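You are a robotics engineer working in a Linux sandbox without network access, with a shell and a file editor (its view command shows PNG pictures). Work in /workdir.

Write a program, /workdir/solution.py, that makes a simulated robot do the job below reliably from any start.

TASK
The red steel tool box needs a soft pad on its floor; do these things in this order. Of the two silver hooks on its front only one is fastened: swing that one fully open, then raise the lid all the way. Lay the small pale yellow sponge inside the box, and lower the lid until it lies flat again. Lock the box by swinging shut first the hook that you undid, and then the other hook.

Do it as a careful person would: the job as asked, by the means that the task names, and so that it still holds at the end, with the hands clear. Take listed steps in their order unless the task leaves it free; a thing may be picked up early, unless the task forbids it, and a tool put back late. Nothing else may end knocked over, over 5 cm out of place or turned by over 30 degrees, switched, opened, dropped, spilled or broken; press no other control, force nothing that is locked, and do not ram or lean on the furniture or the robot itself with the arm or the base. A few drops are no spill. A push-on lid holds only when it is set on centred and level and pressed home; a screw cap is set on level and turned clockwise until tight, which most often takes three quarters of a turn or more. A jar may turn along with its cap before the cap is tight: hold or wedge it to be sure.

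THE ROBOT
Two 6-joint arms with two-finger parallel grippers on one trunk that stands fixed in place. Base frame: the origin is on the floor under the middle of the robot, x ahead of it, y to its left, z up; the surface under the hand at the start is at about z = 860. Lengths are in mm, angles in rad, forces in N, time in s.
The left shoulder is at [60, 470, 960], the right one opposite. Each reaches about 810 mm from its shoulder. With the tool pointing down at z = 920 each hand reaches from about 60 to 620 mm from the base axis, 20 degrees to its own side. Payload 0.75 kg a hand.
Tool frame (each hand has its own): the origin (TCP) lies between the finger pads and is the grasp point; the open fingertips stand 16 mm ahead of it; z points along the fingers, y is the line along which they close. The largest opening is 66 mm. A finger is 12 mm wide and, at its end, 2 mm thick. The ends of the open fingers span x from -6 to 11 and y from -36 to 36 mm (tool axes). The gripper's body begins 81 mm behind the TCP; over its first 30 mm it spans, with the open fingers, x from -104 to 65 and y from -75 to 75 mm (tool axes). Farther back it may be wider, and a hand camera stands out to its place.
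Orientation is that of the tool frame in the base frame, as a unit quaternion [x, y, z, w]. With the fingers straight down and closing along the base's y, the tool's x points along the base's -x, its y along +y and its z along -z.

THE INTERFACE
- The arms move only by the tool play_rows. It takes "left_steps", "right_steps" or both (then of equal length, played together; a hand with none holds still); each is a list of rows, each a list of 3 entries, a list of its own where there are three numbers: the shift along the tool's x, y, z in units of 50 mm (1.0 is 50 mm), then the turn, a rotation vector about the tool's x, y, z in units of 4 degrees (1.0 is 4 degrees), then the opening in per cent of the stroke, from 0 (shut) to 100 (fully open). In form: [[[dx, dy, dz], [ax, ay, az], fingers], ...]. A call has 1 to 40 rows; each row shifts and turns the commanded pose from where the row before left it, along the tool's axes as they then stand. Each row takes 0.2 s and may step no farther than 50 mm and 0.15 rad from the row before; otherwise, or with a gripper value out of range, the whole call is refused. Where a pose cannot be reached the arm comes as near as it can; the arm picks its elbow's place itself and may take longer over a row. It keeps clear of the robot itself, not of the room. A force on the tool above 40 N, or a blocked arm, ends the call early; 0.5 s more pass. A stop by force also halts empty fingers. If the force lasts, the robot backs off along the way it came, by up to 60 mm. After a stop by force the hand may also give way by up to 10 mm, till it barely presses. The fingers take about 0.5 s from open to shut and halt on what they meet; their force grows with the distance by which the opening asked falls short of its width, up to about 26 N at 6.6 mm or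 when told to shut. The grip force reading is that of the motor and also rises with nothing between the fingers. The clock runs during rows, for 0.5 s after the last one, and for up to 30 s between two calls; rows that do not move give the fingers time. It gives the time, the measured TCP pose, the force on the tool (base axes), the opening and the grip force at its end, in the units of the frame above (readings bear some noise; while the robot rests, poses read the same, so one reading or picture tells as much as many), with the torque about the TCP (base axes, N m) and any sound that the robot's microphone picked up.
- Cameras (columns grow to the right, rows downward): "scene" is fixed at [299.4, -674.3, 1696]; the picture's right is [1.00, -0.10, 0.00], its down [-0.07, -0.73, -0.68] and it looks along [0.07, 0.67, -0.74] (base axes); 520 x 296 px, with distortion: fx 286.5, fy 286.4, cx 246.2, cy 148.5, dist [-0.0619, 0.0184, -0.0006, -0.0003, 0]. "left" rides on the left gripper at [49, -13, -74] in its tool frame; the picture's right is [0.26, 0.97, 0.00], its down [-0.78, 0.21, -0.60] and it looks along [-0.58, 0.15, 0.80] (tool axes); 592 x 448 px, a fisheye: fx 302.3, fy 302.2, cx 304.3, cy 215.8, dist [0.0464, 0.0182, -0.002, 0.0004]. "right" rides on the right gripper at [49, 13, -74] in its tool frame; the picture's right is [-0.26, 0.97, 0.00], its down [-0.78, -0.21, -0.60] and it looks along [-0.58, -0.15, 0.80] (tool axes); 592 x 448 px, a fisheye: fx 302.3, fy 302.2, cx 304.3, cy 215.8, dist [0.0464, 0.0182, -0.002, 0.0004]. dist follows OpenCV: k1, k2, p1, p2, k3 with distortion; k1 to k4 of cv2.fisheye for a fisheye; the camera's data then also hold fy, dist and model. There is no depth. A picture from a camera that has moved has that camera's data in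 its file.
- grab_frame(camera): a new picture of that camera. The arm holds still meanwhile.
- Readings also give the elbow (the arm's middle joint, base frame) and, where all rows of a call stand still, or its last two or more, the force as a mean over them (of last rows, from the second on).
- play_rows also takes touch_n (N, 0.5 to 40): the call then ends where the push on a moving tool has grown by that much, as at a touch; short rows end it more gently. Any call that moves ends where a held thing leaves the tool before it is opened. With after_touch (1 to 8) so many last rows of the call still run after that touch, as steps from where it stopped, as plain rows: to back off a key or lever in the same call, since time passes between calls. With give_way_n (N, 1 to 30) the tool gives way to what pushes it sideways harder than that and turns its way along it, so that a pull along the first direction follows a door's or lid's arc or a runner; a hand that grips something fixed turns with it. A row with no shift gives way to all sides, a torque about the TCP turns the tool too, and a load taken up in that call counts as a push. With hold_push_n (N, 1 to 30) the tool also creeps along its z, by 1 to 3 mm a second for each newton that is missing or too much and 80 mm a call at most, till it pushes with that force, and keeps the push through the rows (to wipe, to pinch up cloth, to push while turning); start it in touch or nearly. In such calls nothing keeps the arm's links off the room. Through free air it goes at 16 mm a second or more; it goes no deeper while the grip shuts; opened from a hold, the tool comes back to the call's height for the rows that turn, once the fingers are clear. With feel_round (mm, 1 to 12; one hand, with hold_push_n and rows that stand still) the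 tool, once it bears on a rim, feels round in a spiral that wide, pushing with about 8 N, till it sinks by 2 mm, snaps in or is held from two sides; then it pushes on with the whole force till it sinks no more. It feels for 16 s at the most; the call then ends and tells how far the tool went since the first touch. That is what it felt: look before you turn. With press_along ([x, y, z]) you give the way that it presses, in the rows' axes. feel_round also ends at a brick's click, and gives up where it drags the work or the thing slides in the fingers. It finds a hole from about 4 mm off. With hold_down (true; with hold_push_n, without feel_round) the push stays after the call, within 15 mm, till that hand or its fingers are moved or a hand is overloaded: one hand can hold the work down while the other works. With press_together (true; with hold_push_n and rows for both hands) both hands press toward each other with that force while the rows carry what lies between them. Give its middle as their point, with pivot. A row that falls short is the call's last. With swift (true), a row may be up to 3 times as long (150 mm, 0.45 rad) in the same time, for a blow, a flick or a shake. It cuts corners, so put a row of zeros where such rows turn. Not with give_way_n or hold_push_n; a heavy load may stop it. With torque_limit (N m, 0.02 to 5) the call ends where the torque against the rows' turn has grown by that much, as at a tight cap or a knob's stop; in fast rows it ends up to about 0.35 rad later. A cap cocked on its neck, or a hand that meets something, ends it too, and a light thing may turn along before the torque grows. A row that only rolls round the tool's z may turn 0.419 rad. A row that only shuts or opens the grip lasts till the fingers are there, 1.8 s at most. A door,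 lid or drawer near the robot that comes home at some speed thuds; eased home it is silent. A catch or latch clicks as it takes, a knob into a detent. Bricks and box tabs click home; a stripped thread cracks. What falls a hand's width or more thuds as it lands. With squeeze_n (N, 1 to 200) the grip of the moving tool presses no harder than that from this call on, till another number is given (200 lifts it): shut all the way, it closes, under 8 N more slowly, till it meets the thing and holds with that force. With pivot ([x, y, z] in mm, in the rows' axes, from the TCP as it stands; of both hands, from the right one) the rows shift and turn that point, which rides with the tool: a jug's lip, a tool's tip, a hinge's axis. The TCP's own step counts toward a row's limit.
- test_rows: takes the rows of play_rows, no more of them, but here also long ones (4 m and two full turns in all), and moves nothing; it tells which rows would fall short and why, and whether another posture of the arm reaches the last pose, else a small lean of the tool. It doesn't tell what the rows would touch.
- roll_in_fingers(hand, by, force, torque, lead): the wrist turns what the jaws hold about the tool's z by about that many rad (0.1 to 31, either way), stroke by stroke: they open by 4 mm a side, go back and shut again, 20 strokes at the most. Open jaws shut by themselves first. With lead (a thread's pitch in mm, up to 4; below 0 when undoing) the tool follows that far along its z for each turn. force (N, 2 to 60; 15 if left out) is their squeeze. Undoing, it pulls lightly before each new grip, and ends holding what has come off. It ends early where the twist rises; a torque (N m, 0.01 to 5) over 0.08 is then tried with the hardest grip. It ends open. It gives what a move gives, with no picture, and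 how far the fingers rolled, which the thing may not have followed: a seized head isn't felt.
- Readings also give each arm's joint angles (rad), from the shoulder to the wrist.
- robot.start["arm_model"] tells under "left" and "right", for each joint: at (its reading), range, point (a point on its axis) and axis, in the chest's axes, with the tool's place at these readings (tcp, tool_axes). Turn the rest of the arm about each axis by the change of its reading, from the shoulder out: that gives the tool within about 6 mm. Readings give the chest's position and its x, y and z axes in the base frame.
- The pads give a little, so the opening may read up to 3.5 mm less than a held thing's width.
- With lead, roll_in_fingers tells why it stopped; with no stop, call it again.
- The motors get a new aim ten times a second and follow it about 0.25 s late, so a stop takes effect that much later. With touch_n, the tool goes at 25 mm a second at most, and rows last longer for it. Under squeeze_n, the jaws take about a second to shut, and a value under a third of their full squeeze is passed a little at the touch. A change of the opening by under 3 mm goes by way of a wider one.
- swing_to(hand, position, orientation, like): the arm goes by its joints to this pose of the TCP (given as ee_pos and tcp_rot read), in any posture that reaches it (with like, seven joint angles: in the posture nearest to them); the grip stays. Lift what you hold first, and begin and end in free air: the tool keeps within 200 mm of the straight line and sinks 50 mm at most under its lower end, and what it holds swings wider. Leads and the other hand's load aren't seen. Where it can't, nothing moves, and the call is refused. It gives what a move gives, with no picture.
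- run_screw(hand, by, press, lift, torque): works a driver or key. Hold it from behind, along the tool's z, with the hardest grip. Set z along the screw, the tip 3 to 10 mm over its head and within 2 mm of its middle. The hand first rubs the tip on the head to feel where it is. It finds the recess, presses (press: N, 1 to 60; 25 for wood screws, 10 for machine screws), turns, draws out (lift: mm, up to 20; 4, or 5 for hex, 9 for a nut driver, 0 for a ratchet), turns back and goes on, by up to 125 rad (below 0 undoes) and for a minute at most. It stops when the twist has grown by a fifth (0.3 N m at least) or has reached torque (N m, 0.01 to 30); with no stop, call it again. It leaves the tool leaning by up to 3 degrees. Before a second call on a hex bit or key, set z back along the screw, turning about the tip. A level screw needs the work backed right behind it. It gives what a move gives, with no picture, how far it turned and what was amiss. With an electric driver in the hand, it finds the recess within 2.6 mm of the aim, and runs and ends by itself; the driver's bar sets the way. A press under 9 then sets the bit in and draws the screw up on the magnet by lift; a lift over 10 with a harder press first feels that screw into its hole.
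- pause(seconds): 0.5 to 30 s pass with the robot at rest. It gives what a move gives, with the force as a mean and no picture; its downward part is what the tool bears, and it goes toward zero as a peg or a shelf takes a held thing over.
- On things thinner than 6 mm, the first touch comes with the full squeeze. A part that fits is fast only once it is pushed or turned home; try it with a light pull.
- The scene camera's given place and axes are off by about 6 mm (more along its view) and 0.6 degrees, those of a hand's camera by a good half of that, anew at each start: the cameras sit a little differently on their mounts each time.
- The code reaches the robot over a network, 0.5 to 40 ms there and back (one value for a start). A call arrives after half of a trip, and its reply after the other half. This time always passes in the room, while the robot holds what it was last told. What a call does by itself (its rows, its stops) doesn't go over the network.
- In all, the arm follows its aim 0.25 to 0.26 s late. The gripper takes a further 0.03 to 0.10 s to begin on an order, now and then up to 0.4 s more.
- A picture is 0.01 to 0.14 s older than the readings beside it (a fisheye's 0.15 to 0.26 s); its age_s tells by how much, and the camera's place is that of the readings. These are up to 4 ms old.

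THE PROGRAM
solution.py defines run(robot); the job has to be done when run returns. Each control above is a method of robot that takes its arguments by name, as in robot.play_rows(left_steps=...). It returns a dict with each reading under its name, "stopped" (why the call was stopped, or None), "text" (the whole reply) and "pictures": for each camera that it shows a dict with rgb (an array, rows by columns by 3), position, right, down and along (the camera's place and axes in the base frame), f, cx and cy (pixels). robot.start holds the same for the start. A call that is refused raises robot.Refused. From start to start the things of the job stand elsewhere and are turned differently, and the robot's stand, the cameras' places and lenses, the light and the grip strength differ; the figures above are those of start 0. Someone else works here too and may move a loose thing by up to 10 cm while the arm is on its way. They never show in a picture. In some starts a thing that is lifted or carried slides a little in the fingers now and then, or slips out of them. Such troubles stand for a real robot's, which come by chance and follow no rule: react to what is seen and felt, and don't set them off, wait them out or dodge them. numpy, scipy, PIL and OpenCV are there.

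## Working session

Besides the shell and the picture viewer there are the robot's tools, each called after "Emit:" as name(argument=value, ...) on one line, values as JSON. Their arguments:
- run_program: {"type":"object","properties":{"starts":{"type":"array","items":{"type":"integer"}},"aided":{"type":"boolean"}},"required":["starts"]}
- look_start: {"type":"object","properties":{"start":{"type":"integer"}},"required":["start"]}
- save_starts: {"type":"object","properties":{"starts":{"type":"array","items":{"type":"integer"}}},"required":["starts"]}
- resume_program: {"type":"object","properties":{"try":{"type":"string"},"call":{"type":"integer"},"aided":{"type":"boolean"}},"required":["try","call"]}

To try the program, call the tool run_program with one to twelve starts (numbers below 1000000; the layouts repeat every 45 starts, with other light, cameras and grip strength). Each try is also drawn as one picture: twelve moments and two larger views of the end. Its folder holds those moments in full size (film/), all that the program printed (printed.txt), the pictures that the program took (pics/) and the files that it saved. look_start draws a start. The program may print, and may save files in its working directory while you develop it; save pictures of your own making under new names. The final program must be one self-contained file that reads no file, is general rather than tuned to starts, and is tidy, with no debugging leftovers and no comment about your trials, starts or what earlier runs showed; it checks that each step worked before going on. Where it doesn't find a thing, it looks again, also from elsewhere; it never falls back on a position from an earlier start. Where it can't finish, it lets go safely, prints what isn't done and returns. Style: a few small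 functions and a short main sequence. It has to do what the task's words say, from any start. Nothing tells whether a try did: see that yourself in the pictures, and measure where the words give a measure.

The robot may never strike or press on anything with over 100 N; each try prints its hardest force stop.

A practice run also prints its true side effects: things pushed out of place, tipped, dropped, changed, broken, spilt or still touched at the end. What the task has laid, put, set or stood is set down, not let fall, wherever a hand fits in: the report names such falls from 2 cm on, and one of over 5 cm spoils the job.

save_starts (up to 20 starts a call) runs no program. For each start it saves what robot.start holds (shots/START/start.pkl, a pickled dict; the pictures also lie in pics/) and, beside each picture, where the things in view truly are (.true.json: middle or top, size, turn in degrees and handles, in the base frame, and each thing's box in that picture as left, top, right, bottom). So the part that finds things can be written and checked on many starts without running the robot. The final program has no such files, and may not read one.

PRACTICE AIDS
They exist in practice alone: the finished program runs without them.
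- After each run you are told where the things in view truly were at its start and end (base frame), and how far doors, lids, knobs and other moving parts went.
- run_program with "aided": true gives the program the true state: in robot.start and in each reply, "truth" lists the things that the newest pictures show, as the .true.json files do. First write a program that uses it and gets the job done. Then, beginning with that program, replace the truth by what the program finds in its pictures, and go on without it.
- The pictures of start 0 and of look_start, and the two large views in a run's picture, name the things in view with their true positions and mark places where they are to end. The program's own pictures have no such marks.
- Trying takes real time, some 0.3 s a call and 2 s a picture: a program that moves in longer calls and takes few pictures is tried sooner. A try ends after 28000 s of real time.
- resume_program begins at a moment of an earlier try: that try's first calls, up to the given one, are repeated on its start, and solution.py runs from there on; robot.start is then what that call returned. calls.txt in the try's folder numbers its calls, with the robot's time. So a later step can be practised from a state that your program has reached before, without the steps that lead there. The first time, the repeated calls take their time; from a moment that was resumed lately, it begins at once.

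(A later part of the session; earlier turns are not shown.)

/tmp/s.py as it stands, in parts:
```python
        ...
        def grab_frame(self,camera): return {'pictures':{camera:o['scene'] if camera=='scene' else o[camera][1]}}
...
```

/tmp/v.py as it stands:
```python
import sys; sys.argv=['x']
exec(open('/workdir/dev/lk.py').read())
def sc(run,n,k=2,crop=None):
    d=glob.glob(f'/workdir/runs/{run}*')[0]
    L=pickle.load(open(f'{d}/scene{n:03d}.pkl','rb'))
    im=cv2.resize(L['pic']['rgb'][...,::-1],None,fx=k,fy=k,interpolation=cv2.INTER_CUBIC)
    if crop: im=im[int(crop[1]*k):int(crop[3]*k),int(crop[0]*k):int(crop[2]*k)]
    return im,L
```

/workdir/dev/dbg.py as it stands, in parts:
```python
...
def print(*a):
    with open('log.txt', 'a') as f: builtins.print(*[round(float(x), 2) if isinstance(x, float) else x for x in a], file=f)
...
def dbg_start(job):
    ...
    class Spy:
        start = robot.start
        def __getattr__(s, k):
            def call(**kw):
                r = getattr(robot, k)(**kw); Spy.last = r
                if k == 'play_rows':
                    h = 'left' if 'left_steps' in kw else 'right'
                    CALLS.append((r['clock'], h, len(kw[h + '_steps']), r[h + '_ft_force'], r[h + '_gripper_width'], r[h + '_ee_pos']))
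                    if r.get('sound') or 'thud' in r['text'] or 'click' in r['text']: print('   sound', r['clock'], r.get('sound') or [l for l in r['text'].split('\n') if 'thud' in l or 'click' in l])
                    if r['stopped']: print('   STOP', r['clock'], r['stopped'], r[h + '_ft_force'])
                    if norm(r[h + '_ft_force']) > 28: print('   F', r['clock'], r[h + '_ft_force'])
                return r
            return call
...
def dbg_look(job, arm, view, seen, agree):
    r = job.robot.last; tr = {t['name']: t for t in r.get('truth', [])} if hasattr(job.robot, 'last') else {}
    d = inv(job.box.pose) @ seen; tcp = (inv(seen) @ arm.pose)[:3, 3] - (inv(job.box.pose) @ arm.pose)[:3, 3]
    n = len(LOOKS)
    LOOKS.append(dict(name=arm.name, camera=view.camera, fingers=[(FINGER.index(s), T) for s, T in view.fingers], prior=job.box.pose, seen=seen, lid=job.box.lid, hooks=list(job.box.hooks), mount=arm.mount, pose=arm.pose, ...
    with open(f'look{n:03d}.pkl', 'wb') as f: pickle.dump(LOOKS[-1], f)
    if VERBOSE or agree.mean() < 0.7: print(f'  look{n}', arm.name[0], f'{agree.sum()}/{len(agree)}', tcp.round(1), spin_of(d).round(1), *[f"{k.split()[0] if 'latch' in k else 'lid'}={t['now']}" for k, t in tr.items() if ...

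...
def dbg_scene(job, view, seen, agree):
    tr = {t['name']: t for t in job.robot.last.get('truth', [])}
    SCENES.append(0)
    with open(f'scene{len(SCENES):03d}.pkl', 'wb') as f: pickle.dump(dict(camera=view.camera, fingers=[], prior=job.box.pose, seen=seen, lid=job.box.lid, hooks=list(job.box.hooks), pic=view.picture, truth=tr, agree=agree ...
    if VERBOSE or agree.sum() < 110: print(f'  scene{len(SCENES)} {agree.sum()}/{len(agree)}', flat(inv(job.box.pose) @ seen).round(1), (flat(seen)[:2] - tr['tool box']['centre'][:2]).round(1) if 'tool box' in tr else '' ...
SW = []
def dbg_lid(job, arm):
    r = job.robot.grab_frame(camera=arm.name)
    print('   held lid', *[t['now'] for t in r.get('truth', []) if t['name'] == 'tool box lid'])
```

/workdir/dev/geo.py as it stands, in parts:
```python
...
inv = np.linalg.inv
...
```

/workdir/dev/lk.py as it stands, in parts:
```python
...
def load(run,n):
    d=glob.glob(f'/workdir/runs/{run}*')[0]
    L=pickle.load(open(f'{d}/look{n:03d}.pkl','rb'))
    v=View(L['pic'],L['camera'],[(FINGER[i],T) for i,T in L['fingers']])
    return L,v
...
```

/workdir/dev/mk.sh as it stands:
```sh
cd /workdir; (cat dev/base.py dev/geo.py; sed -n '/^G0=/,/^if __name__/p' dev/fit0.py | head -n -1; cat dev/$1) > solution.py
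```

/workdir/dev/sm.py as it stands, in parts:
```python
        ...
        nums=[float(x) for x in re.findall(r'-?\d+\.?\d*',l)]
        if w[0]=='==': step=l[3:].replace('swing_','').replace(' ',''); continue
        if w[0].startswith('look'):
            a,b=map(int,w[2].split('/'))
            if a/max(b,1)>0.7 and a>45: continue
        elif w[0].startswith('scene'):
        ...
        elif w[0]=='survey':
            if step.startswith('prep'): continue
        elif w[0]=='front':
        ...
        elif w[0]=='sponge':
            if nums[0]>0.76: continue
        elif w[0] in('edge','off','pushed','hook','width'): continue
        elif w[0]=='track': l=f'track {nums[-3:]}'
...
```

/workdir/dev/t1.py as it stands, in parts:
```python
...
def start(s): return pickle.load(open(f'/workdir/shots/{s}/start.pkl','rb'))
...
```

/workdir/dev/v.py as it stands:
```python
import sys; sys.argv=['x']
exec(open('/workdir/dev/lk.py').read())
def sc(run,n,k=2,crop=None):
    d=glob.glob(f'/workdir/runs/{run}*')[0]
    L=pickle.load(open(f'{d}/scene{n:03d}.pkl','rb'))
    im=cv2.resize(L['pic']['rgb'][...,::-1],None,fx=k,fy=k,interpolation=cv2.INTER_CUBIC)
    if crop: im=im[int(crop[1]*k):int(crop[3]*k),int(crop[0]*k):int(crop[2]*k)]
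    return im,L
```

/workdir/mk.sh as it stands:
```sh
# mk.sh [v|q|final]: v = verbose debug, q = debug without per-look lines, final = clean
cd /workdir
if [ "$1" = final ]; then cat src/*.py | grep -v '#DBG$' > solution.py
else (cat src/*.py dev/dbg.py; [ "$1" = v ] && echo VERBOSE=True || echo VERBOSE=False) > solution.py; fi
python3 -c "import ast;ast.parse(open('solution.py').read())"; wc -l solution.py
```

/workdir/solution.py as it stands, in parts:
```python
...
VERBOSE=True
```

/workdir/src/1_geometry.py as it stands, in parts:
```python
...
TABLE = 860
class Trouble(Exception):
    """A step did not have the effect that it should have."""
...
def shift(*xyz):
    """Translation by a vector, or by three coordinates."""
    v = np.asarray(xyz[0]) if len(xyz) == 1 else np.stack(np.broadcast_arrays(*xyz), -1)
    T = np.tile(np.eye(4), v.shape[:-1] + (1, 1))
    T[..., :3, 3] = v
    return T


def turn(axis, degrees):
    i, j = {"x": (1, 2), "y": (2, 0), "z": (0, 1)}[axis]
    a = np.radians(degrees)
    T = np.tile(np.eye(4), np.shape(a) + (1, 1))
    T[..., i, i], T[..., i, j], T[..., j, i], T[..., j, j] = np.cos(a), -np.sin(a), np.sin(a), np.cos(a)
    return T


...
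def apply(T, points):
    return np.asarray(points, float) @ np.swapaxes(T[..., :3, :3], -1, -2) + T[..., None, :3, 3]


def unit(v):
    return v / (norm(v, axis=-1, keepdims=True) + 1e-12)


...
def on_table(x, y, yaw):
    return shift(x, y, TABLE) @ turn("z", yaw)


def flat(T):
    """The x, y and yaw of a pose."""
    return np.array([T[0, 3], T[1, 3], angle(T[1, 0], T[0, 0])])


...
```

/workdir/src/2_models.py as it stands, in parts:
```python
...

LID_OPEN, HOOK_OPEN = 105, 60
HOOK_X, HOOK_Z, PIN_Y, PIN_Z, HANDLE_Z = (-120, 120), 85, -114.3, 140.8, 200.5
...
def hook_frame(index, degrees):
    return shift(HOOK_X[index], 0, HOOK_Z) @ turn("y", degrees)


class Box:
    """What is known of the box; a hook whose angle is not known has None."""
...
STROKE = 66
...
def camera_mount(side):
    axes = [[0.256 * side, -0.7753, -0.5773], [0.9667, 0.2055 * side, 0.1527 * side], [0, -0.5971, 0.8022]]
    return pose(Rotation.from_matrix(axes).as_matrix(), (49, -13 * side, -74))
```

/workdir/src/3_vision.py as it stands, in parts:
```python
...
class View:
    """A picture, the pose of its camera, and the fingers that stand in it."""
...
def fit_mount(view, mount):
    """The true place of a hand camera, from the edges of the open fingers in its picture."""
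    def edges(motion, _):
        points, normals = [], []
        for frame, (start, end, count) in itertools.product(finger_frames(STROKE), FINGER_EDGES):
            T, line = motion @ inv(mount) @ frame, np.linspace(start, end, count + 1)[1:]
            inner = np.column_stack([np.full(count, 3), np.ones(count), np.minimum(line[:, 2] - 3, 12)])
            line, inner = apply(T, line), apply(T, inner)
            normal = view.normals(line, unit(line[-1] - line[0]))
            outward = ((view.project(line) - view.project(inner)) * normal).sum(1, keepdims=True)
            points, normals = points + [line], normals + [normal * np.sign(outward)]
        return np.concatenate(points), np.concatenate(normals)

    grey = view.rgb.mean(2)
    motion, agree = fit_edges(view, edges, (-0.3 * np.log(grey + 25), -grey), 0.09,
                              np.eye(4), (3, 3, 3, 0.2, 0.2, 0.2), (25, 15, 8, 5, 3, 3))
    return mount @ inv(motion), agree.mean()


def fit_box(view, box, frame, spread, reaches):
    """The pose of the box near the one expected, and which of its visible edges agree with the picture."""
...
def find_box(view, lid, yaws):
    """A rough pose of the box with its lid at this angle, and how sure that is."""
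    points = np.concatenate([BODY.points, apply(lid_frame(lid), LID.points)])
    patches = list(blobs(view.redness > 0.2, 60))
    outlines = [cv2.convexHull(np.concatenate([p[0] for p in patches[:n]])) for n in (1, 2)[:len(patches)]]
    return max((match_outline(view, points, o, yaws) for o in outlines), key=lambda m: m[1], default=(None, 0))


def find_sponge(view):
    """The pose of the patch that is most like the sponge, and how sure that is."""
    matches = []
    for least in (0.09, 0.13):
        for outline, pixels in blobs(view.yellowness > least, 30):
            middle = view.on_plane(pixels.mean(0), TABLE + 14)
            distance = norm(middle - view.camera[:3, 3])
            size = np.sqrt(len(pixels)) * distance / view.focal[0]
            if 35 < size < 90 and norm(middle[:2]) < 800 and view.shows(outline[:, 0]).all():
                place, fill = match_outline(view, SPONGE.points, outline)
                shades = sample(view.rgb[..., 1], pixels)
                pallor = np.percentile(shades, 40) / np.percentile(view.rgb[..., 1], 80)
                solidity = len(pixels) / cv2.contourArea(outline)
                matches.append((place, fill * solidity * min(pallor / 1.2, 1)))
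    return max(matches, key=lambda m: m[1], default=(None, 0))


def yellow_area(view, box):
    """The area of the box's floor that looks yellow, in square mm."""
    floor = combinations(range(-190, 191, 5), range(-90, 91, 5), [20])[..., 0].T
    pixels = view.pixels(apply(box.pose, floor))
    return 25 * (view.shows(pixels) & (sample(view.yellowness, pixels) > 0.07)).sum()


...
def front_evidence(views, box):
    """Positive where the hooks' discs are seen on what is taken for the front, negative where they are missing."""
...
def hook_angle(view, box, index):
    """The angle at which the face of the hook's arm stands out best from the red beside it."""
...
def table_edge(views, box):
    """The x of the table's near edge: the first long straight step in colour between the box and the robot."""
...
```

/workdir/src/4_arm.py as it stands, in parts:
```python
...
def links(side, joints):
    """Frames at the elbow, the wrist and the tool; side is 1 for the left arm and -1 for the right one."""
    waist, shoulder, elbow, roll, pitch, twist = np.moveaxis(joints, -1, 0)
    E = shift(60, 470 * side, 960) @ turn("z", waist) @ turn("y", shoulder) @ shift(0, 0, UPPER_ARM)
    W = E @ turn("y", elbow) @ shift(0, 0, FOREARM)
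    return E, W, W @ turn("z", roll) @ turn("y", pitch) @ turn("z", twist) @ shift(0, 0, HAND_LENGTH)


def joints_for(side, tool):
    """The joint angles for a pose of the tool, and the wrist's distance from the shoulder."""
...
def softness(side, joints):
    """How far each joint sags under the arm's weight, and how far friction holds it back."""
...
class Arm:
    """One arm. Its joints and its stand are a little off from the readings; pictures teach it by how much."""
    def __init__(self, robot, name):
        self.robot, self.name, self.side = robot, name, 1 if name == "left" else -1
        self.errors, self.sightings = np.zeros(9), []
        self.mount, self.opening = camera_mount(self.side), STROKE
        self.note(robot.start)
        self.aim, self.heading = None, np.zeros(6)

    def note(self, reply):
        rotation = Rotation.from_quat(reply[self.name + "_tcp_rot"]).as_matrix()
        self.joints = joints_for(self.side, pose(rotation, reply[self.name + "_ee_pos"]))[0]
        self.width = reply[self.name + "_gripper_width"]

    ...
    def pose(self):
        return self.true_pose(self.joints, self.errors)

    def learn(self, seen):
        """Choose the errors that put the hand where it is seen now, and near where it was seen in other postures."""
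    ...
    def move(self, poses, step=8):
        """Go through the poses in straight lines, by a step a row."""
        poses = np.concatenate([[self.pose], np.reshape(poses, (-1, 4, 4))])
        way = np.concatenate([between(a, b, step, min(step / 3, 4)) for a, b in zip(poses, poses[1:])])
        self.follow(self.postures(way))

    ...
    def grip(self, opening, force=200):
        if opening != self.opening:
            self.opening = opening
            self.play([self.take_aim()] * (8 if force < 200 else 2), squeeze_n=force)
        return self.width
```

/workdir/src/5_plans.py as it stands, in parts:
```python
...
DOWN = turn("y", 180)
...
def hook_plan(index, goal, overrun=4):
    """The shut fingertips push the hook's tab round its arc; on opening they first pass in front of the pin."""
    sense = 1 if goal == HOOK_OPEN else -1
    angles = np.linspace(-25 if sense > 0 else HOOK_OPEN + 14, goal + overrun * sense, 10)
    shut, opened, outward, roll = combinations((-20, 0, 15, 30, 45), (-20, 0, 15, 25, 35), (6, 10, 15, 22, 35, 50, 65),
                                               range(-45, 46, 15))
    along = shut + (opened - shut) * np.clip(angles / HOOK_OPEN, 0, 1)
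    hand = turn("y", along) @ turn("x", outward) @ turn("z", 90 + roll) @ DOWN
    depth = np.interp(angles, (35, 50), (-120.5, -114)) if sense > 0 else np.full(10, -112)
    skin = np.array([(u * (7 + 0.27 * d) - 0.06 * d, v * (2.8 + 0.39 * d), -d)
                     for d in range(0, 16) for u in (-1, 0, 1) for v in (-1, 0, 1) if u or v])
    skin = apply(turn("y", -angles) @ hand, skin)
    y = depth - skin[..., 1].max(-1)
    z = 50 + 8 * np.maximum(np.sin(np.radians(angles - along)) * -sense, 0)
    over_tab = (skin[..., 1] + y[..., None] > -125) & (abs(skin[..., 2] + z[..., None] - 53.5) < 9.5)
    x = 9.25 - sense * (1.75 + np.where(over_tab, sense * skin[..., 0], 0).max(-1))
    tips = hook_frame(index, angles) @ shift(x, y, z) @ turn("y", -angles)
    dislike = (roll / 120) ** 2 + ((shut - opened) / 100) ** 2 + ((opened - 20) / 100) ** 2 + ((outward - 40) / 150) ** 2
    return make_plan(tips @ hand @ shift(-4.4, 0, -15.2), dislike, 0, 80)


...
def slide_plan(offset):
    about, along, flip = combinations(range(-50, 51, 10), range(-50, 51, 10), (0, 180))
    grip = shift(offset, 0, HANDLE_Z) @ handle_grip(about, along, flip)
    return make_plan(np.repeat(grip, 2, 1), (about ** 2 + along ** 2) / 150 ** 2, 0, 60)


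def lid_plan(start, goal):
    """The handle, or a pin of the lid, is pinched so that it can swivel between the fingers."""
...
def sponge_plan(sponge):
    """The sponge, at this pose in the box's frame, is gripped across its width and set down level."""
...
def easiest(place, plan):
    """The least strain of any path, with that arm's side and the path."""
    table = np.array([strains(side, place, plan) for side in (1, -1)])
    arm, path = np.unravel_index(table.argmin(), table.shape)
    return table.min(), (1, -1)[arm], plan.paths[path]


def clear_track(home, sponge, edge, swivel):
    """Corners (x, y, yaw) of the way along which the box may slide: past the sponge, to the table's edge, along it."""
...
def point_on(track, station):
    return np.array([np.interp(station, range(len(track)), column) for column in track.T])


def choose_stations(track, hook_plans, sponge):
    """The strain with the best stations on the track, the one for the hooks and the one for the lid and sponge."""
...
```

View /tmp/a.png

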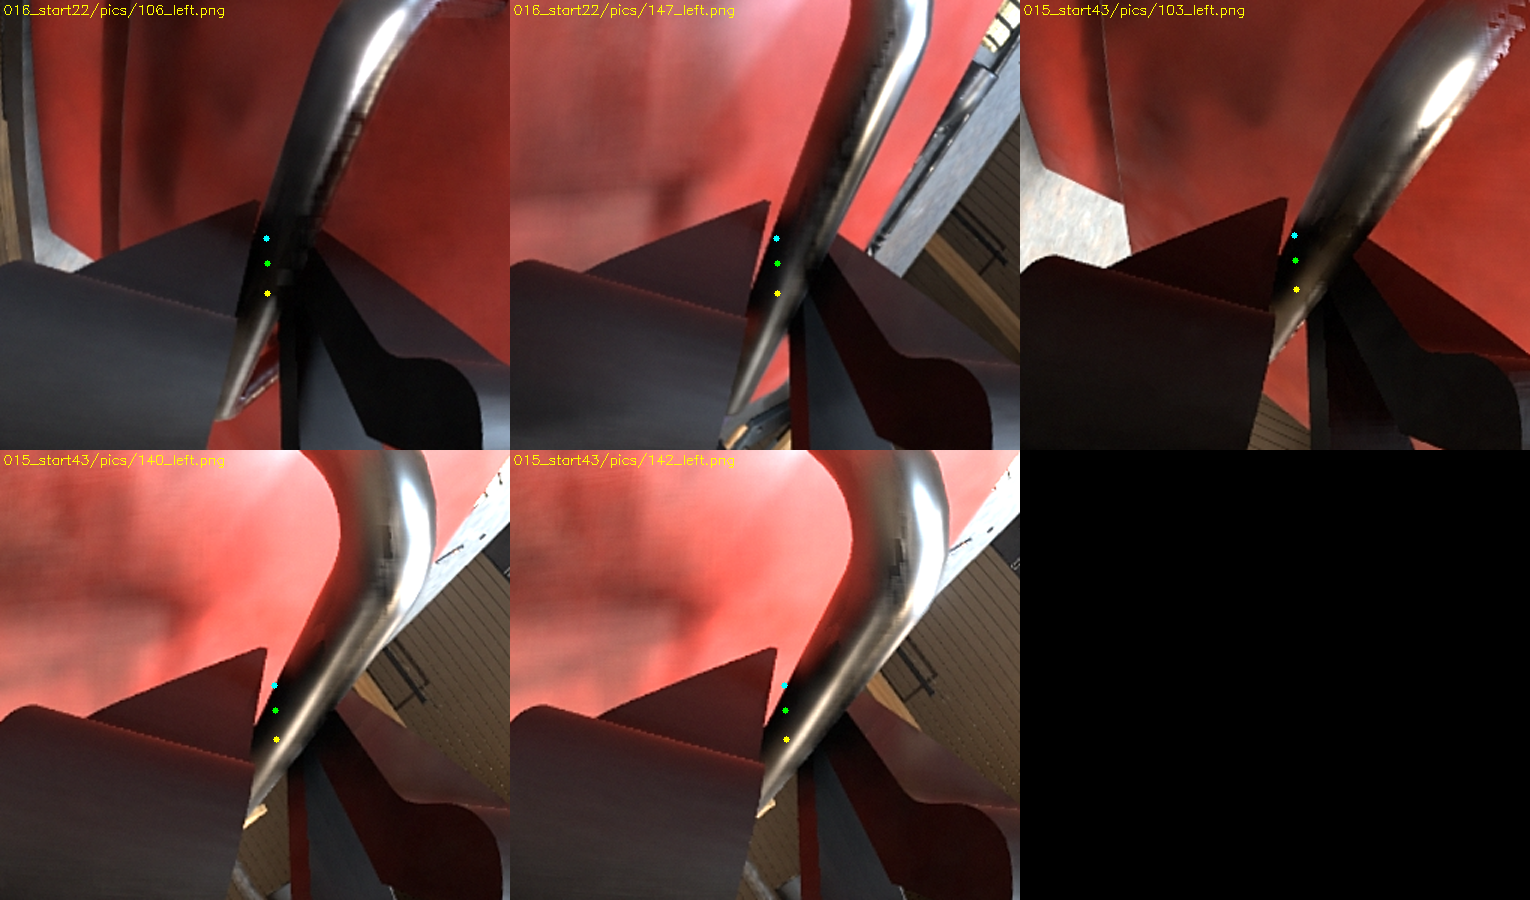

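```bash
cd /workdir; cat > /tmp/w.py <<'E'
exec(open('/workdir/dev/v.py').read())
angles=np.arange(0,50,2.5)
res={}
for al in (-20,0,15,30,45):
  row=[]
  for outward in (6,15,35,65):
    worst=0
    for roll in (-45,0,45):
        hand=turn('y',al+0*angles)@turn('x',outward)@turn('z',90+roll)@DOWN
        sk=np.array([(u*(7+.27*d)-.06*d,v*(2.8+.39*d),-d) for d in range(0,50) for u in (-1,-.5,0,.5,1) for v in (-1,-.5,0,.5,1) if abs(u)==1 or abs(v)==1])
        s=apply(turn('y',-angles)@hand,sk); near=sk[:,2]>=-15
        y=-114-s[:,near,1].max(-1); z=50+8*np.maximum(-np.sin(np.radians(angles-al)),0)
        over=(s[:,near,1]+y[:,None]>-125)&(abs(s[:,near,2]+z[:,None]-53.5)<9.5)
        x=9.25-(1.75+np.where(over,s[:,near,0],0).max(-1))
        P=apply(hook_frame(0,angles)@shift(x,y,z),s)
        d=np.hypot(P[...,0]+120,P[...,2]-PIN_Z)
        bad=((d<6+4)&(P[...,1]>-119.5)).any(1)
        worst=max(worst,angles[bad].max() if bad.any() else 0)
    row.append(worst)
  print(al,row)
q=[]
for s in range(50):
    st=start(s)
    for n,side in(('left',1),('right',-1)):
        m,a=fit_mount(View(st['pictures'][n]),camera_mount(side)); q.append((round(a,2),s,n,(m-camera_mount(side))[:3,3].round(1)))
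print(sorted(q,key=lambda t:t[0])[:8])
E
python3 /tmp/w.py
```

```text
-20 [np.float64(27.5), np.float64(25.0), np.float64(25.0), np.float64(20.0)]
0 [np.float64(15.0), np.float64(15.0), np.float64(20.0), np.float64(20.0)]
15 [np.float64(15.0), np.float64(15.0), np.float64(20.0), np.float64(22.5)]
30 [np.float64(15.0), np.float64(15.0), np.float64(20.0), np.float64(22.5)]
45 [np.float64(17.5), np.float64(17.5), np.float64(20.0), np.float64(22.5)]
[(np.float64(0.7), 36, 'left', array([ 4.9, -1.9, -5.7])), (np.float64(0.75), 16, 'right', array([ 2.5, -3.9, -5.6])), (np.float64(0.77), 6, 'left', array([ 0.6,  1. , -0.6])), (np.float64(0.77), 38, 'left', array([-2.8, -0.1, -2.8])), (np.float64(0.78), 4, 'left', array([ 1.2, -1.6,  0. ])), (np.float64(0.78), 39, 'left', array([ 0.9,  3.6, -0.6])), (np.float64(0.8), 12, 'right', array([-3.9,  0.8,  4.4])), (np.float64(0.8), 33, 'left', array([ 3.7, -0.4, -3.5]))]
```

```bash
cd /workdir; cat > src/6_job.py <<'E'
# ---------------------------------------------------------------- the job

class Job:
    """The two arms, what is known of the box and the sponge, and the steps of the work."""

    def __init__(self, robot):
        self.robot, self.arms = robot, {1: Arm(robot, "left"), -1: Arm(robot, "right")}
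        self.scene_camera = self.box = self.sponge = self.track = self.stations = self.fastened = None
        self.station, self.busy = 0, list(self.arms.values())
        self.touched_box = self.had_setback = False

    # ------------------------------------------------------------ seeing

    def scene_view(self):
        return View(self.robot.grab_frame(camera="scene")["pictures"]["scene"], self.scene_camera)

    def follow_box(self):
        """Note where the scene camera shows the box now, unless an arm hides it."""
        view = self.scene_view()
        seen, agree = fit_box(view, self.box, self.box.pose, (10, 10, 0.5, 0.1, 0.1, 3), (12, 8, 5, 3, 3))
        dbg_scene(self, view, seen, agree) #DBG
        if agree.sum() > 70:
            self.box.pose = on_table(*flat(seen))

    def look(self, arm, doubt, must_see=True):
        """Learn from a hand's picture where that hand is; the doubt scales how far off it may be."""
        view = arm.view()
        reaches = (70, 40, 20, 10, 5, 3, 3)[0 if doubt > 1 else 2:]
        seen, agree = fit_box(view, self.box, arm.pose, doubt * np.repeat([3, 0.5], 3), reaches)
        dbg_look(self, arm, view, seen, agree) #DBG
        if agree.sum() >= max(30, len(agree) / 2):
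            arm.learn(self.box.pose @ inv(seen) @ arm.pose)
            view.camera = arm.pose @ arm.mount
        elif must_see or len(agree) > 70:
            raise Trouble(f"the {arm.name} camera does not show the box where it was expected")
        return view

    def survey(self):
        """Find the box and its lid anew with all three cameras, and the sponge if they show it."""
        self.park()
        scene, first = self.scene_view(), not self.touched_box
        lids, yaws = ([0], (0, 60, 120)) if first else ([0, LID_OPEN], [flat(self.box.pose)[2]])
        place, fill, lid = max(((*find_box(scene, lid, yaws), lid) for lid in lids), key=lambda match: match[1])
        if fill < 0.5:
            raise Trouble("the box was not found")
        box = Box(place, lid, [None, None] if first else self.box.hooks)
        spread = (15, 15, 6, 0.6, 0.6, 5) if first else (15, 15, 1, 0.1, 0.1, 5)
        seen, agree = fit_box(scene, box, place, spread, (25, 15, 8, 5, 3, 3))
        print('survey', round(fill, 2), lid, flat(seen).round(1), agree.mean().round(2)) #DBG
        if agree.sum() < 70:
            raise Trouble("the box was not seen clearly")
        self.box, box.pose = box, on_table(*flat(seen))
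        self.scene_camera = scene.camera = box.pose @ inv(seen) @ scene.camera
        hand_views = [self.look(arm, 5, must_see=first) for arm in self.arms.values()]
        turned = Box(box.pose @ turn("z", 180), 0, box.hooks)
        if first: print('front', front_evidence(hand_views, box), front_evidence(hand_views, turned)) #DBG
        if first and front_evidence(hand_views, turned) > front_evidence(hand_views, box):
            self.box = turned
        self.sponge = find_sponge([scene, *hand_views])
        return [scene, *hand_views]

    def seek_sponge(self):
        """If the sponge's place is not known, look down on the table from one place after another."""
        for side, (x, y, yaw) in itertools.product((-1, 1), ((300, 200, -60), (330, 400, -20))):
            if self.sponge is None:
                arm = self.take(side)
                self.travel(arm, shift(x, y * side, 1240) @ turn("z", yaw * side) @ turn("y", 170))
                self.sponge = find_sponge([arm.view()])
        if self.sponge is None:
            raise Trouble("the sponge was not found")

    def measure_hook(self, view, index):
        self.box.hooks[index] = hook_angle(view, self.box, index)
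        print('hook', index, self.box.hooks[index]) #DBG
        if self.box.hooks[index] is None:
            raise Trouble("a hook could not be made out")
        return self.box.hooks[index]

    # ------------------------------------------------------------ getting there

    def travel(self, arm, goal):
        arm.travel(goal, TABLE + (355 if self.box and self.box.lid else 255))

    def park(self, but=None):
        for arm in [arm for arm in self.busy if arm is not but]:
            self.travel(arm, shift(190, 380 * arm.side, 1270) @ turn("z", -45 * arm.side) @ turn("y", 152))
            arm.grip(STROKE)
            self.busy.remove(arm)

    def take(self, side):
        """The arm on that side; the other one goes out of the way."""
        self.park(but=self.arms[side])
        self.busy = [self.arms[side]]
        return self.arms[side]

    def choose(self, plan, motion=np.eye(4)):
        """The arm and the path that suit a plan best, where the box may make a motion on the way."""
        strain, side, path = easiest(self.box.pose @ motion, plan)
        print('plan', side, round(strain, 2), joints_for(side, self.box.pose @ motion @ path)[1].max().round(), path[1, :3, 2].round(2), path[-2, :3, 2].round(2)) #DBG
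        if strain > 4:
            raise Trouble("no arm can reach the work")
        return self.take(side), path

    def approach(self, plan, motion=np.eye(4)):
        """Bring a hand to the first pose of a plan, and look at the box from there."""
        (arm, path), planned = self.choose(plan, motion), self.box.pose
        self.travel(arm, planned @ path[0])
        self.follow_box()
        if norm((self.box.pose - planned)[:3, 3]) > 25:
            raise Trouble("the box has been moved")
        return arm, path, self.look(arm, 3)

    def home_in(self, arm, target, tolerance):
        """Move to a pose in the box's frame, and look and correct until the hand is there."""
        for _ in range(3):
            arm.move(self.box.pose @ target, 6)
            self.look(arm, 1, must_see=False)
            print('   off', ((inv(self.box.pose) @ arm.pose)[:3, 3] - target[:3, 3]).round(1)) #DBG
            if norm((self.box.pose @ target - arm.pose)[:3, 3]) < tolerance:
                break
        self.touched_box = True

    # ------------------------------------------------------------ handling

    def pinch(self, arm, path, opening, tolerance):
        """Go on from the path's first pose and take hold of the handle or the pin."""
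        arm.grip(opening)
        self.home_in(arm, path[1] @ shift(0, 0, -28), tolerance)
        arm.move(self.box.pose @ path[1], 5)
        width = arm.grip(0)
        print('pinch', width, ((inv(self.box.pose) @ arm.pose)[:3, 3] - path[1, :3, 3]).round(1)) #DBG
        if not 2.5 < width < 15:
            raise Trouble("the fingers shut on nothing that they should hold")

    def carry(self, arm, poses, step):
        """Take what the fingers hold through the poses; after a stop, go on as long as it is still held."""
        held = arm.width
        for attempt in range(3):
            try:
                arm.move(poses, step)
                break
            except Trouble as trouble:
                print('carry', trouble) #DBG
                if attempt == 2 or arm.width < held / 2:
                    raise
                nearest = norm((poses - arm.pose)[:, :3, 3], axis=1).argmin()
                poses = poses[min(nearest + 1, len(poses) - 1):]
        print('carried', arm.width, (arm.pose - poses[-1])[:3, 3].round(1)) #DBG
        if arm.width < held / 2:
            raise Trouble("the fingers lost their hold")

    def sweep(self, arm, path):
        """Go along the box's front pose by pose, making up for the drift toward it or away from it."""
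        drift = 0
        for target in path:
            arm.move(self.box.pose @ shift(0, -drift, 0) @ target, 4)
            drift = np.clip(drift + 0.7 * (inv(self.box.pose) @ arm.pose - target)[1, 3], -4, 4)
            SW.append(round((inv(self.box.pose) @ arm.pose - target)[1, 3], 1)) #DBG
        print('sweep', *SW); SW.clear() #DBG

    def withdraw(self, arm, opening, target):
        """Open the fingers that far, rocking the hand if they stick, and draw back to the target."""
        for rock in (10, -20):
            if arm.grip(opening) < opening - 8:
                print('stuck', arm.width) #DBG
                arm.move(arm.pose @ turn("y", rock), 4)
        arm.move(target)
        arm.grip(STROKE)

    def slide(self, goal, tolerance):
        """Slide the box by its handle; gripped beside its middle, it turns on the way."""
        for attempt in range(4):
            x, y, yaw = flat(inv(self.box.pose) @ on_table(*goal))
            if np.hypot(x, y) < tolerance:
                return
            if attempt == 3 or self.box.lid:
                raise Trouble("the box cannot be slid to where it should stand")
            offset = np.clip(np.radians(yaw) * BOX_GYRATION ** 2 * y / (x ** 2 + y ** 2 + 50 ** 2), -30, 30)
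            motion = shift(x, y, 0) @ turn("z", np.degrees(offset * y / BOX_GYRATION ** 2))
            arm, path, _ = self.approach(slide_plan(offset), np.array([np.eye(4)] * 2 + [motion] * 2))
            self.pinch(arm, path, 40, 4)
            before = self.box.pose #DBG
            self.box.pose = on_table(*goal[:2], flat(self.box.pose @ motion)[2])
            end = self.box.pose @ path[1]
            self.carry(arm, np.array([shift(8 * unit((end - arm.pose)[:3, 3])) @ end, end]), 10)
            self.withdraw(arm, 40, self.box.pose @ path[-1])
            self.follow_box()
            print('slid', np.round([x, y, yaw]), 'offset', round(offset), 'got', flat(inv(before) @ self.box.pose).round(1)) #DBG

    # ------------------------------------------------------------ the steps

    def prepare(self):
        """Find everything, and choose where the box has to stand for the hooks and for the lid."""
        edge, options = table_edge(self.survey(), self.box), []
        self.seek_sponge()
        hook_plans = [hook_plan(index, goal) for index in (0, 1) for goal in (0, HOOK_OPEN)]
        for swivel in (0, 12, 24):
            track = clear_track(flat(self.box.pose), self.sponge, edge, swivel)
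            options.append((*choose_stations(track, hook_plans, self.sponge), track))
            if options[-1][0] < 0.8:
                break
        strain, *self.stations, self.track = min(options, key=lambda option: option[0])
        print('track', edge, self.track.round().tolist(), round(strain, 2), self.stations) #DBG

    def go_to(self, station):
        """Slide the box along its track, corner by corner."""
        while self.station != station:
            corner = np.floor(self.station) + 1 if station > self.station else np.ceil(self.station) - 1
            stop = np.clip(corner, *sorted((self.station, station)))
            self.slide(point_on(self.track, stop), 18)
            self.station = stop
        if not self.box.lid:
            self.slide(point_on(self.track, station), 30)

    def unhook(self):
        if self.fastened is None:
            self.go_to(self.stations[0])
            _, _, view = self.approach(hook_plan(0, HOOK_OPEN))
            self.fastened = int(self.measure_hook(view, 0) > HOOK_OPEN / 3)
        self.swing_hook(self.fastened, HOOK_OPEN)

    def swing_hook(self, index, goal):
        self.go_to(self.stations[0])
        for overrun, tolerance in ((4, 3), (7, 4), (10, 5)):
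            arm, path, _ = self.approach(hook_plan(index, goal, overrun))
            arm.grip(0)
            self.home_in(arm, path[1] @ shift(0, 0, -14), 3)
            self.box.hooks[index] = None
            self.sweep(arm, path[1:-1])
            print('pushed', ((inv(self.box.pose) @ arm.pose)[:3, 3] - path[-2, :3, 3]).round(1)) #DBG
            self.withdraw(arm, 0, self.box.pose @ np.array([path[-3], path[-1]]))
            self.follow_box()
            if abs(self.measure_hook(self.look(arm, 2), index) - goal) < tolerance:
                self.box.hooks[index] = goal
                return
        raise Trouble("the hook did not swing all the way")

    def swing_lid(self, goal):
        if self.box.lid == goal:
            return
        self.go_to(self.stations[1])
        arm, path, _ = self.approach(lid_plan(self.box.lid, goal))
        self.pinch(arm, path, 26, 1.5)
        self.carry(arm, self.box.pose @ path[2:-3], 8)
        home = shift(0, 0, 0 if goal else -3) @ path[-2]
        self.carry(arm, self.box.pose @ np.array([path[-3], path[-2], home]), 2 if goal else 1)
        dbg_lid(self, arm) #DBG
        self.box.lid = goal
        self.withdraw(arm, 26, self.box.pose @ path[-1])
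        self.follow_box()
        self.look(arm, 3)

    def hover_over_sponge(self):
        """Bring a hand over the sponge; gives the arm and its path, fitted to where the sponge is seen from there."""
        for _ in range(4):
            self.seek_sponge()
            planned = self.sponge
            arm, path = self.choose(sponge_plan(inv(self.box.pose) @ planned))
            path = self.box.pose @ path
            self.travel(arm, path[0])
            self.sponge = find_sponge([arm.view()])
            if self.sponge is None:
                raise Trouble("the sponge is not where it was")
            x, y, yaw = flat(inv(planned) @ self.sponge)
            yaw = (yaw + 90) % 180 - 90
            print('hover', np.round([x, y, yaw])) #DBG
            if np.hypot(x, y) < 20 and abs(yaw) < 15:
                path[:3] = planned @ shift(x, y, 0) @ turn("z", yaw) @ inv(planned) @ path[:3]
                return arm, path
        raise Trouble("the sponge could not be pinned down")

    def lay_sponge(self):
        arm, path = self.hover_over_sponge()
        arm.move(path[:2], 6)
        width = arm.grip(0, 5)
        print('width', width) #DBG
        if not 8 < width < 55:
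            raise Trouble("the fingers missed the sponge")
        self.carry(arm, path[2:8], 10)
        self.withdraw(arm, STROKE, path[8])
        area = yellow_area(arm.view(), self.box)
        arm.move(path[9:])
        print('laid', area) #DBG
        if area < 1200:
            raise Trouble("the sponge is not seen in the box")

    # ------------------------------------------------------------ setbacks

    def recover(self):
        """Let go, draw back and find everything anew."""
        for arm in self.busy:
            if arm.opening < STROKE or arm.pose[2, 3] < TABLE + 200:
                self.withdraw(arm, min(arm.opening or arm.width + 25, STROKE), arm.pose @ shift(0, 0, -45))
        if self.touched_box:
            self.survey()
        else:
            self.prepare()
        self.had_setback = False

    def persist(self, step):
        """Do a named step, trying again after a setback; tells whether it got done."""
        name, action = step
        for _ in range(4):
            try:
                if self.had_setback:
                    self.recover()
                print('==', name) #DBG
                action()
                return True
            except (Trouble, self.robot.Refused) as trouble:
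                print(f"Setback, trying to {name}: {trouble}")
                self.had_setback = True
        return False


def run(robot):
    job = Job(robot)
    dbg_start(job) #DBG
    work = [("find the box and the sponge", job.prepare),
            ("open the fastened hook", job.unhook),
            ("raise the lid", lambda: job.swing_lid(LID_OPEN)),
            ("lay the sponge in the box", job.lay_sponge),
            ("lower the lid", lambda: job.swing_lid(0)),
            ("shut the hook that was undone", lambda: job.swing_hook(job.fastened, 0)),
            ("shut the other hook", lambda: job.swing_hook(1 - job.fastened, 0))]
    clearing_up = [("put the box back", lambda: job.go_to(0)), ("draw the hands back", job.park)]
    not_done = [*itertools.dropwhile(job.persist, work), *itertools.filterfalse(job.persist, clearing_up)]
    print("Not done: " + "; ".join(name for name, _ in not_done) if not_done else "Done.")


E
python3 - <<'E'
def sub(p,*pairs):
    s=open(p).read()
    for a,b in pairs:
        assert a in s,(p,a); s=s.replace(a,b)
    open(p,'w').write(s)
sub('src/2_models.py',('LID_OPEN, HOOK_OPEN = 105, 60','LID_OPEN, HOOK_OPEN, BOX_GYRATION = 105, 60, 110'))
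sub('src/3_vision.py',
 ("    return mount @ inv(motion), agree.mean()","    return mount @ inv(motion) if agree.mean() > 0.5 else mount"),
 ('''def find_sponge(view):
    """The pose of the patch that is most like the sponge, and how sure that is."""
    matches = []
    for least in (0.09, 0.13):''','''def find_sponge(views):
    """The pose of the patch that is most like the sponge, or None if none is like it."""
    matches = [(None, 0.62)]
    for view, least in itertools.product(views, (0.09, 0.13)):'''),
 ("    return max(matches, key=lambda m: m[1], default=(None, 0))\n\n\ndef yellow_area",
  "    print('sponge', max([m[1] for m in matches[1:]], default=0), [flat(m[0]).round() for m in matches[1:] if m[1] == max(k[1] for k in matches[1:])]) #DBG\n    return max(matches, key=lambda match: match[1])[0]\n\n\ndef yellow_area"))
sub('src/4_arm.py',
 ("self.mount, self.opening = camera_mount(self.side), STROKE","self.mount, self.opening = fit_mount(View(robot.start[\"pictures\"][name]), camera_mount(self.side)), STROKE"))
sub('src/5_plans.py',("np.interp(angles, (35, 50), (-120.5, -114))","np.interp(angles, (24, 36), (-120.5, -114))"))
sub('dev/dbg.py',("        start = robot.start\n","        start = robot.start; Refused = robot.Refused\n"),
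  ("                    if r['stopped']:","                    if 'short' in r['text']: print('   SHORT', r['clock'], [l[:200] for l in r['text'].split('\\n') if 'short' in l])\n                    if r['stopped']:"),
  ("if VERBOSE or agree.mean() < 0.7:","if VERBOSE:"),
  ("    if VERBOSE or agree.sum() < 110","    if VERBOSE"))
sub('dev/sm.py',("step=l[3:].replace('swing_','').replace(' ','')","step=''.join(x[:5] for x in w[1:] if x!='the')[:14]"),
  ("if nums[0]>0.76: continue","if nums[0]>0.74: continue"),("if step.startswith('prep')","if step.startswith('find')"),
  ("elif w[0] in('edge','off','pushed','hook','width'): continue","elif w[0] in('edge','off','pushed','width'): continue\n        elif w[0]=='hook':\n            if len(nums)>1 and min(abs(nums[1]),abs(nums[1]-60))<2: continue\n        elif w[0]=='hover':\n            if max(map(abs,nums))<12: continue"),
  ("if a/max(b,1)>0.7 and a>45","if a/max(b,1)>0.65 and a>36"))
E
bash mk.sh v; grep -n "def take_aim" -A9 src/4_arm.py
```

```text
1136 solution.py
96:    def take_aim(self):
97-        """Make the commanded pose a known one, since rows count from it."""
98-        if self.aim is None:
99-            self.heading = np.zeros(6)
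100-            self.aim = links(self.side, self.joints - softness(self.side, self.joints)[0])[2]
101-            self.note(self.robot.swing_to(hand=self.name, position=self.aim[:3, 3].tolist(),
102-                                          orientation=Rotation.from_matrix(self.aim[:3, :3]).as_quat().tolist()))
103-        return self.aim
104-
105-    def play(self, aims, **options):
```

```bash
cd /workdir; python3 - <<'E'
def sub(p,*pairs):
    s=open(p).read()
    for a,b in pairs:
        assert a in s,(p,a); s=s.replace(a,b)
    open(p,'w').write(s)
s=open('src/4_arm.py').read()
old=s[s.index("            self.heading = np.zeros(6)\n            self.aim = links"):s.index("        return self.aim\n")]
sub('src/4_arm.py',(old,'''            self.heading = np.zeros(6)
            self.aim = links(self.side, self.joints - softness(self.side, self.joints)[0])[2]
            orientation = Rotation.from_matrix(self.aim[:3, :3]).as_quat().tolist()
            try:
                self.note(self.robot.swing_to(hand=self.name, position=self.aim[:3, 3].tolist(), orientation=orientation))
            except self.robot.Refused:
                self.aim = links(self.side, self.joints)[2]
'''))
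sub('src/6_job.py',("min(arm.opening or arm.width + 25, STROKE)","np.clip(2.5 * arm.width, arm.opening, STROKE)"))
E
cat > dev/sub.py <<'E'
def sub(p,*pairs):
    p='/workdir/'+p; s=open(p).read()
    for a,b in pairs:
        assert a in s,(p,a); s=s.replace(a,b)
    open(p,'w').write(s)
E
bash mk.sh v; cat > /tmp/w.py <<'E'
exec(open('/workdir/dev/v.py').read())
# offline check of the travel routes on recorded end points
class A(Arm):
    def __init__(s,side,j): s.side,s.joints,s.errors=side,j,np.zeros(9)
    def follow(s,p): s.route=np.array(p)
worst=[]
for d in sorted(glob.glob('runs/01[56]*')):
    try: F=pickle.load(open(d+'/follows.pkl','rb'))
    except Exception: continue
    for f in F:
        if abs(f['start']-f['want']).max()<15: continue
        for h in (255,355):
            a=A(f['side'],f['start']); a.travel(links(f['side'],f['want'])[2],TABLE+h); r=a.route
            worst.append(((r[:,1]+r[:,2]/2).min(),r[:,2].min(),r[:,4].min(),r[:,4].max(),abs(r[:,3]).max(),len(r)))
w=np.array(worst); print(len(w),w.min(0),w.max(0))
for side in (1,-1):
  for x,y,yaw in ((300, 200, -60), (330, 400, -20)): print(joints_for(side,shift(x, y * side, 1240) @ turn("z", yaw * side) @ turn("y", 170)))
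E
python3 /tmp/w.py
```

```text
1139 solution.py
528 [ 7.09 25.   23.51 31.22  5.8  13.  ] [ 55.5  115.73 111.84 132.58  78.44  80.  ]
(array([-47.14,  17.28,  34.75,  -2.51, 118.19,  11.48]), np.float64(578.2503089120911))
(array([-13.76,  -0.42,  55.72,  -1.19, 114.75,   5.65]), np.float64(535.6828243154987))
(array([ 47.14,  17.28,  34.75,   2.51, 118.19, -11.48]), np.float64(578.2503089120911))
(array([ 13.76,  -0.42,  55.72,   1.19, 114.75,  -5.65]), np.float64(535.6828243154987))
```

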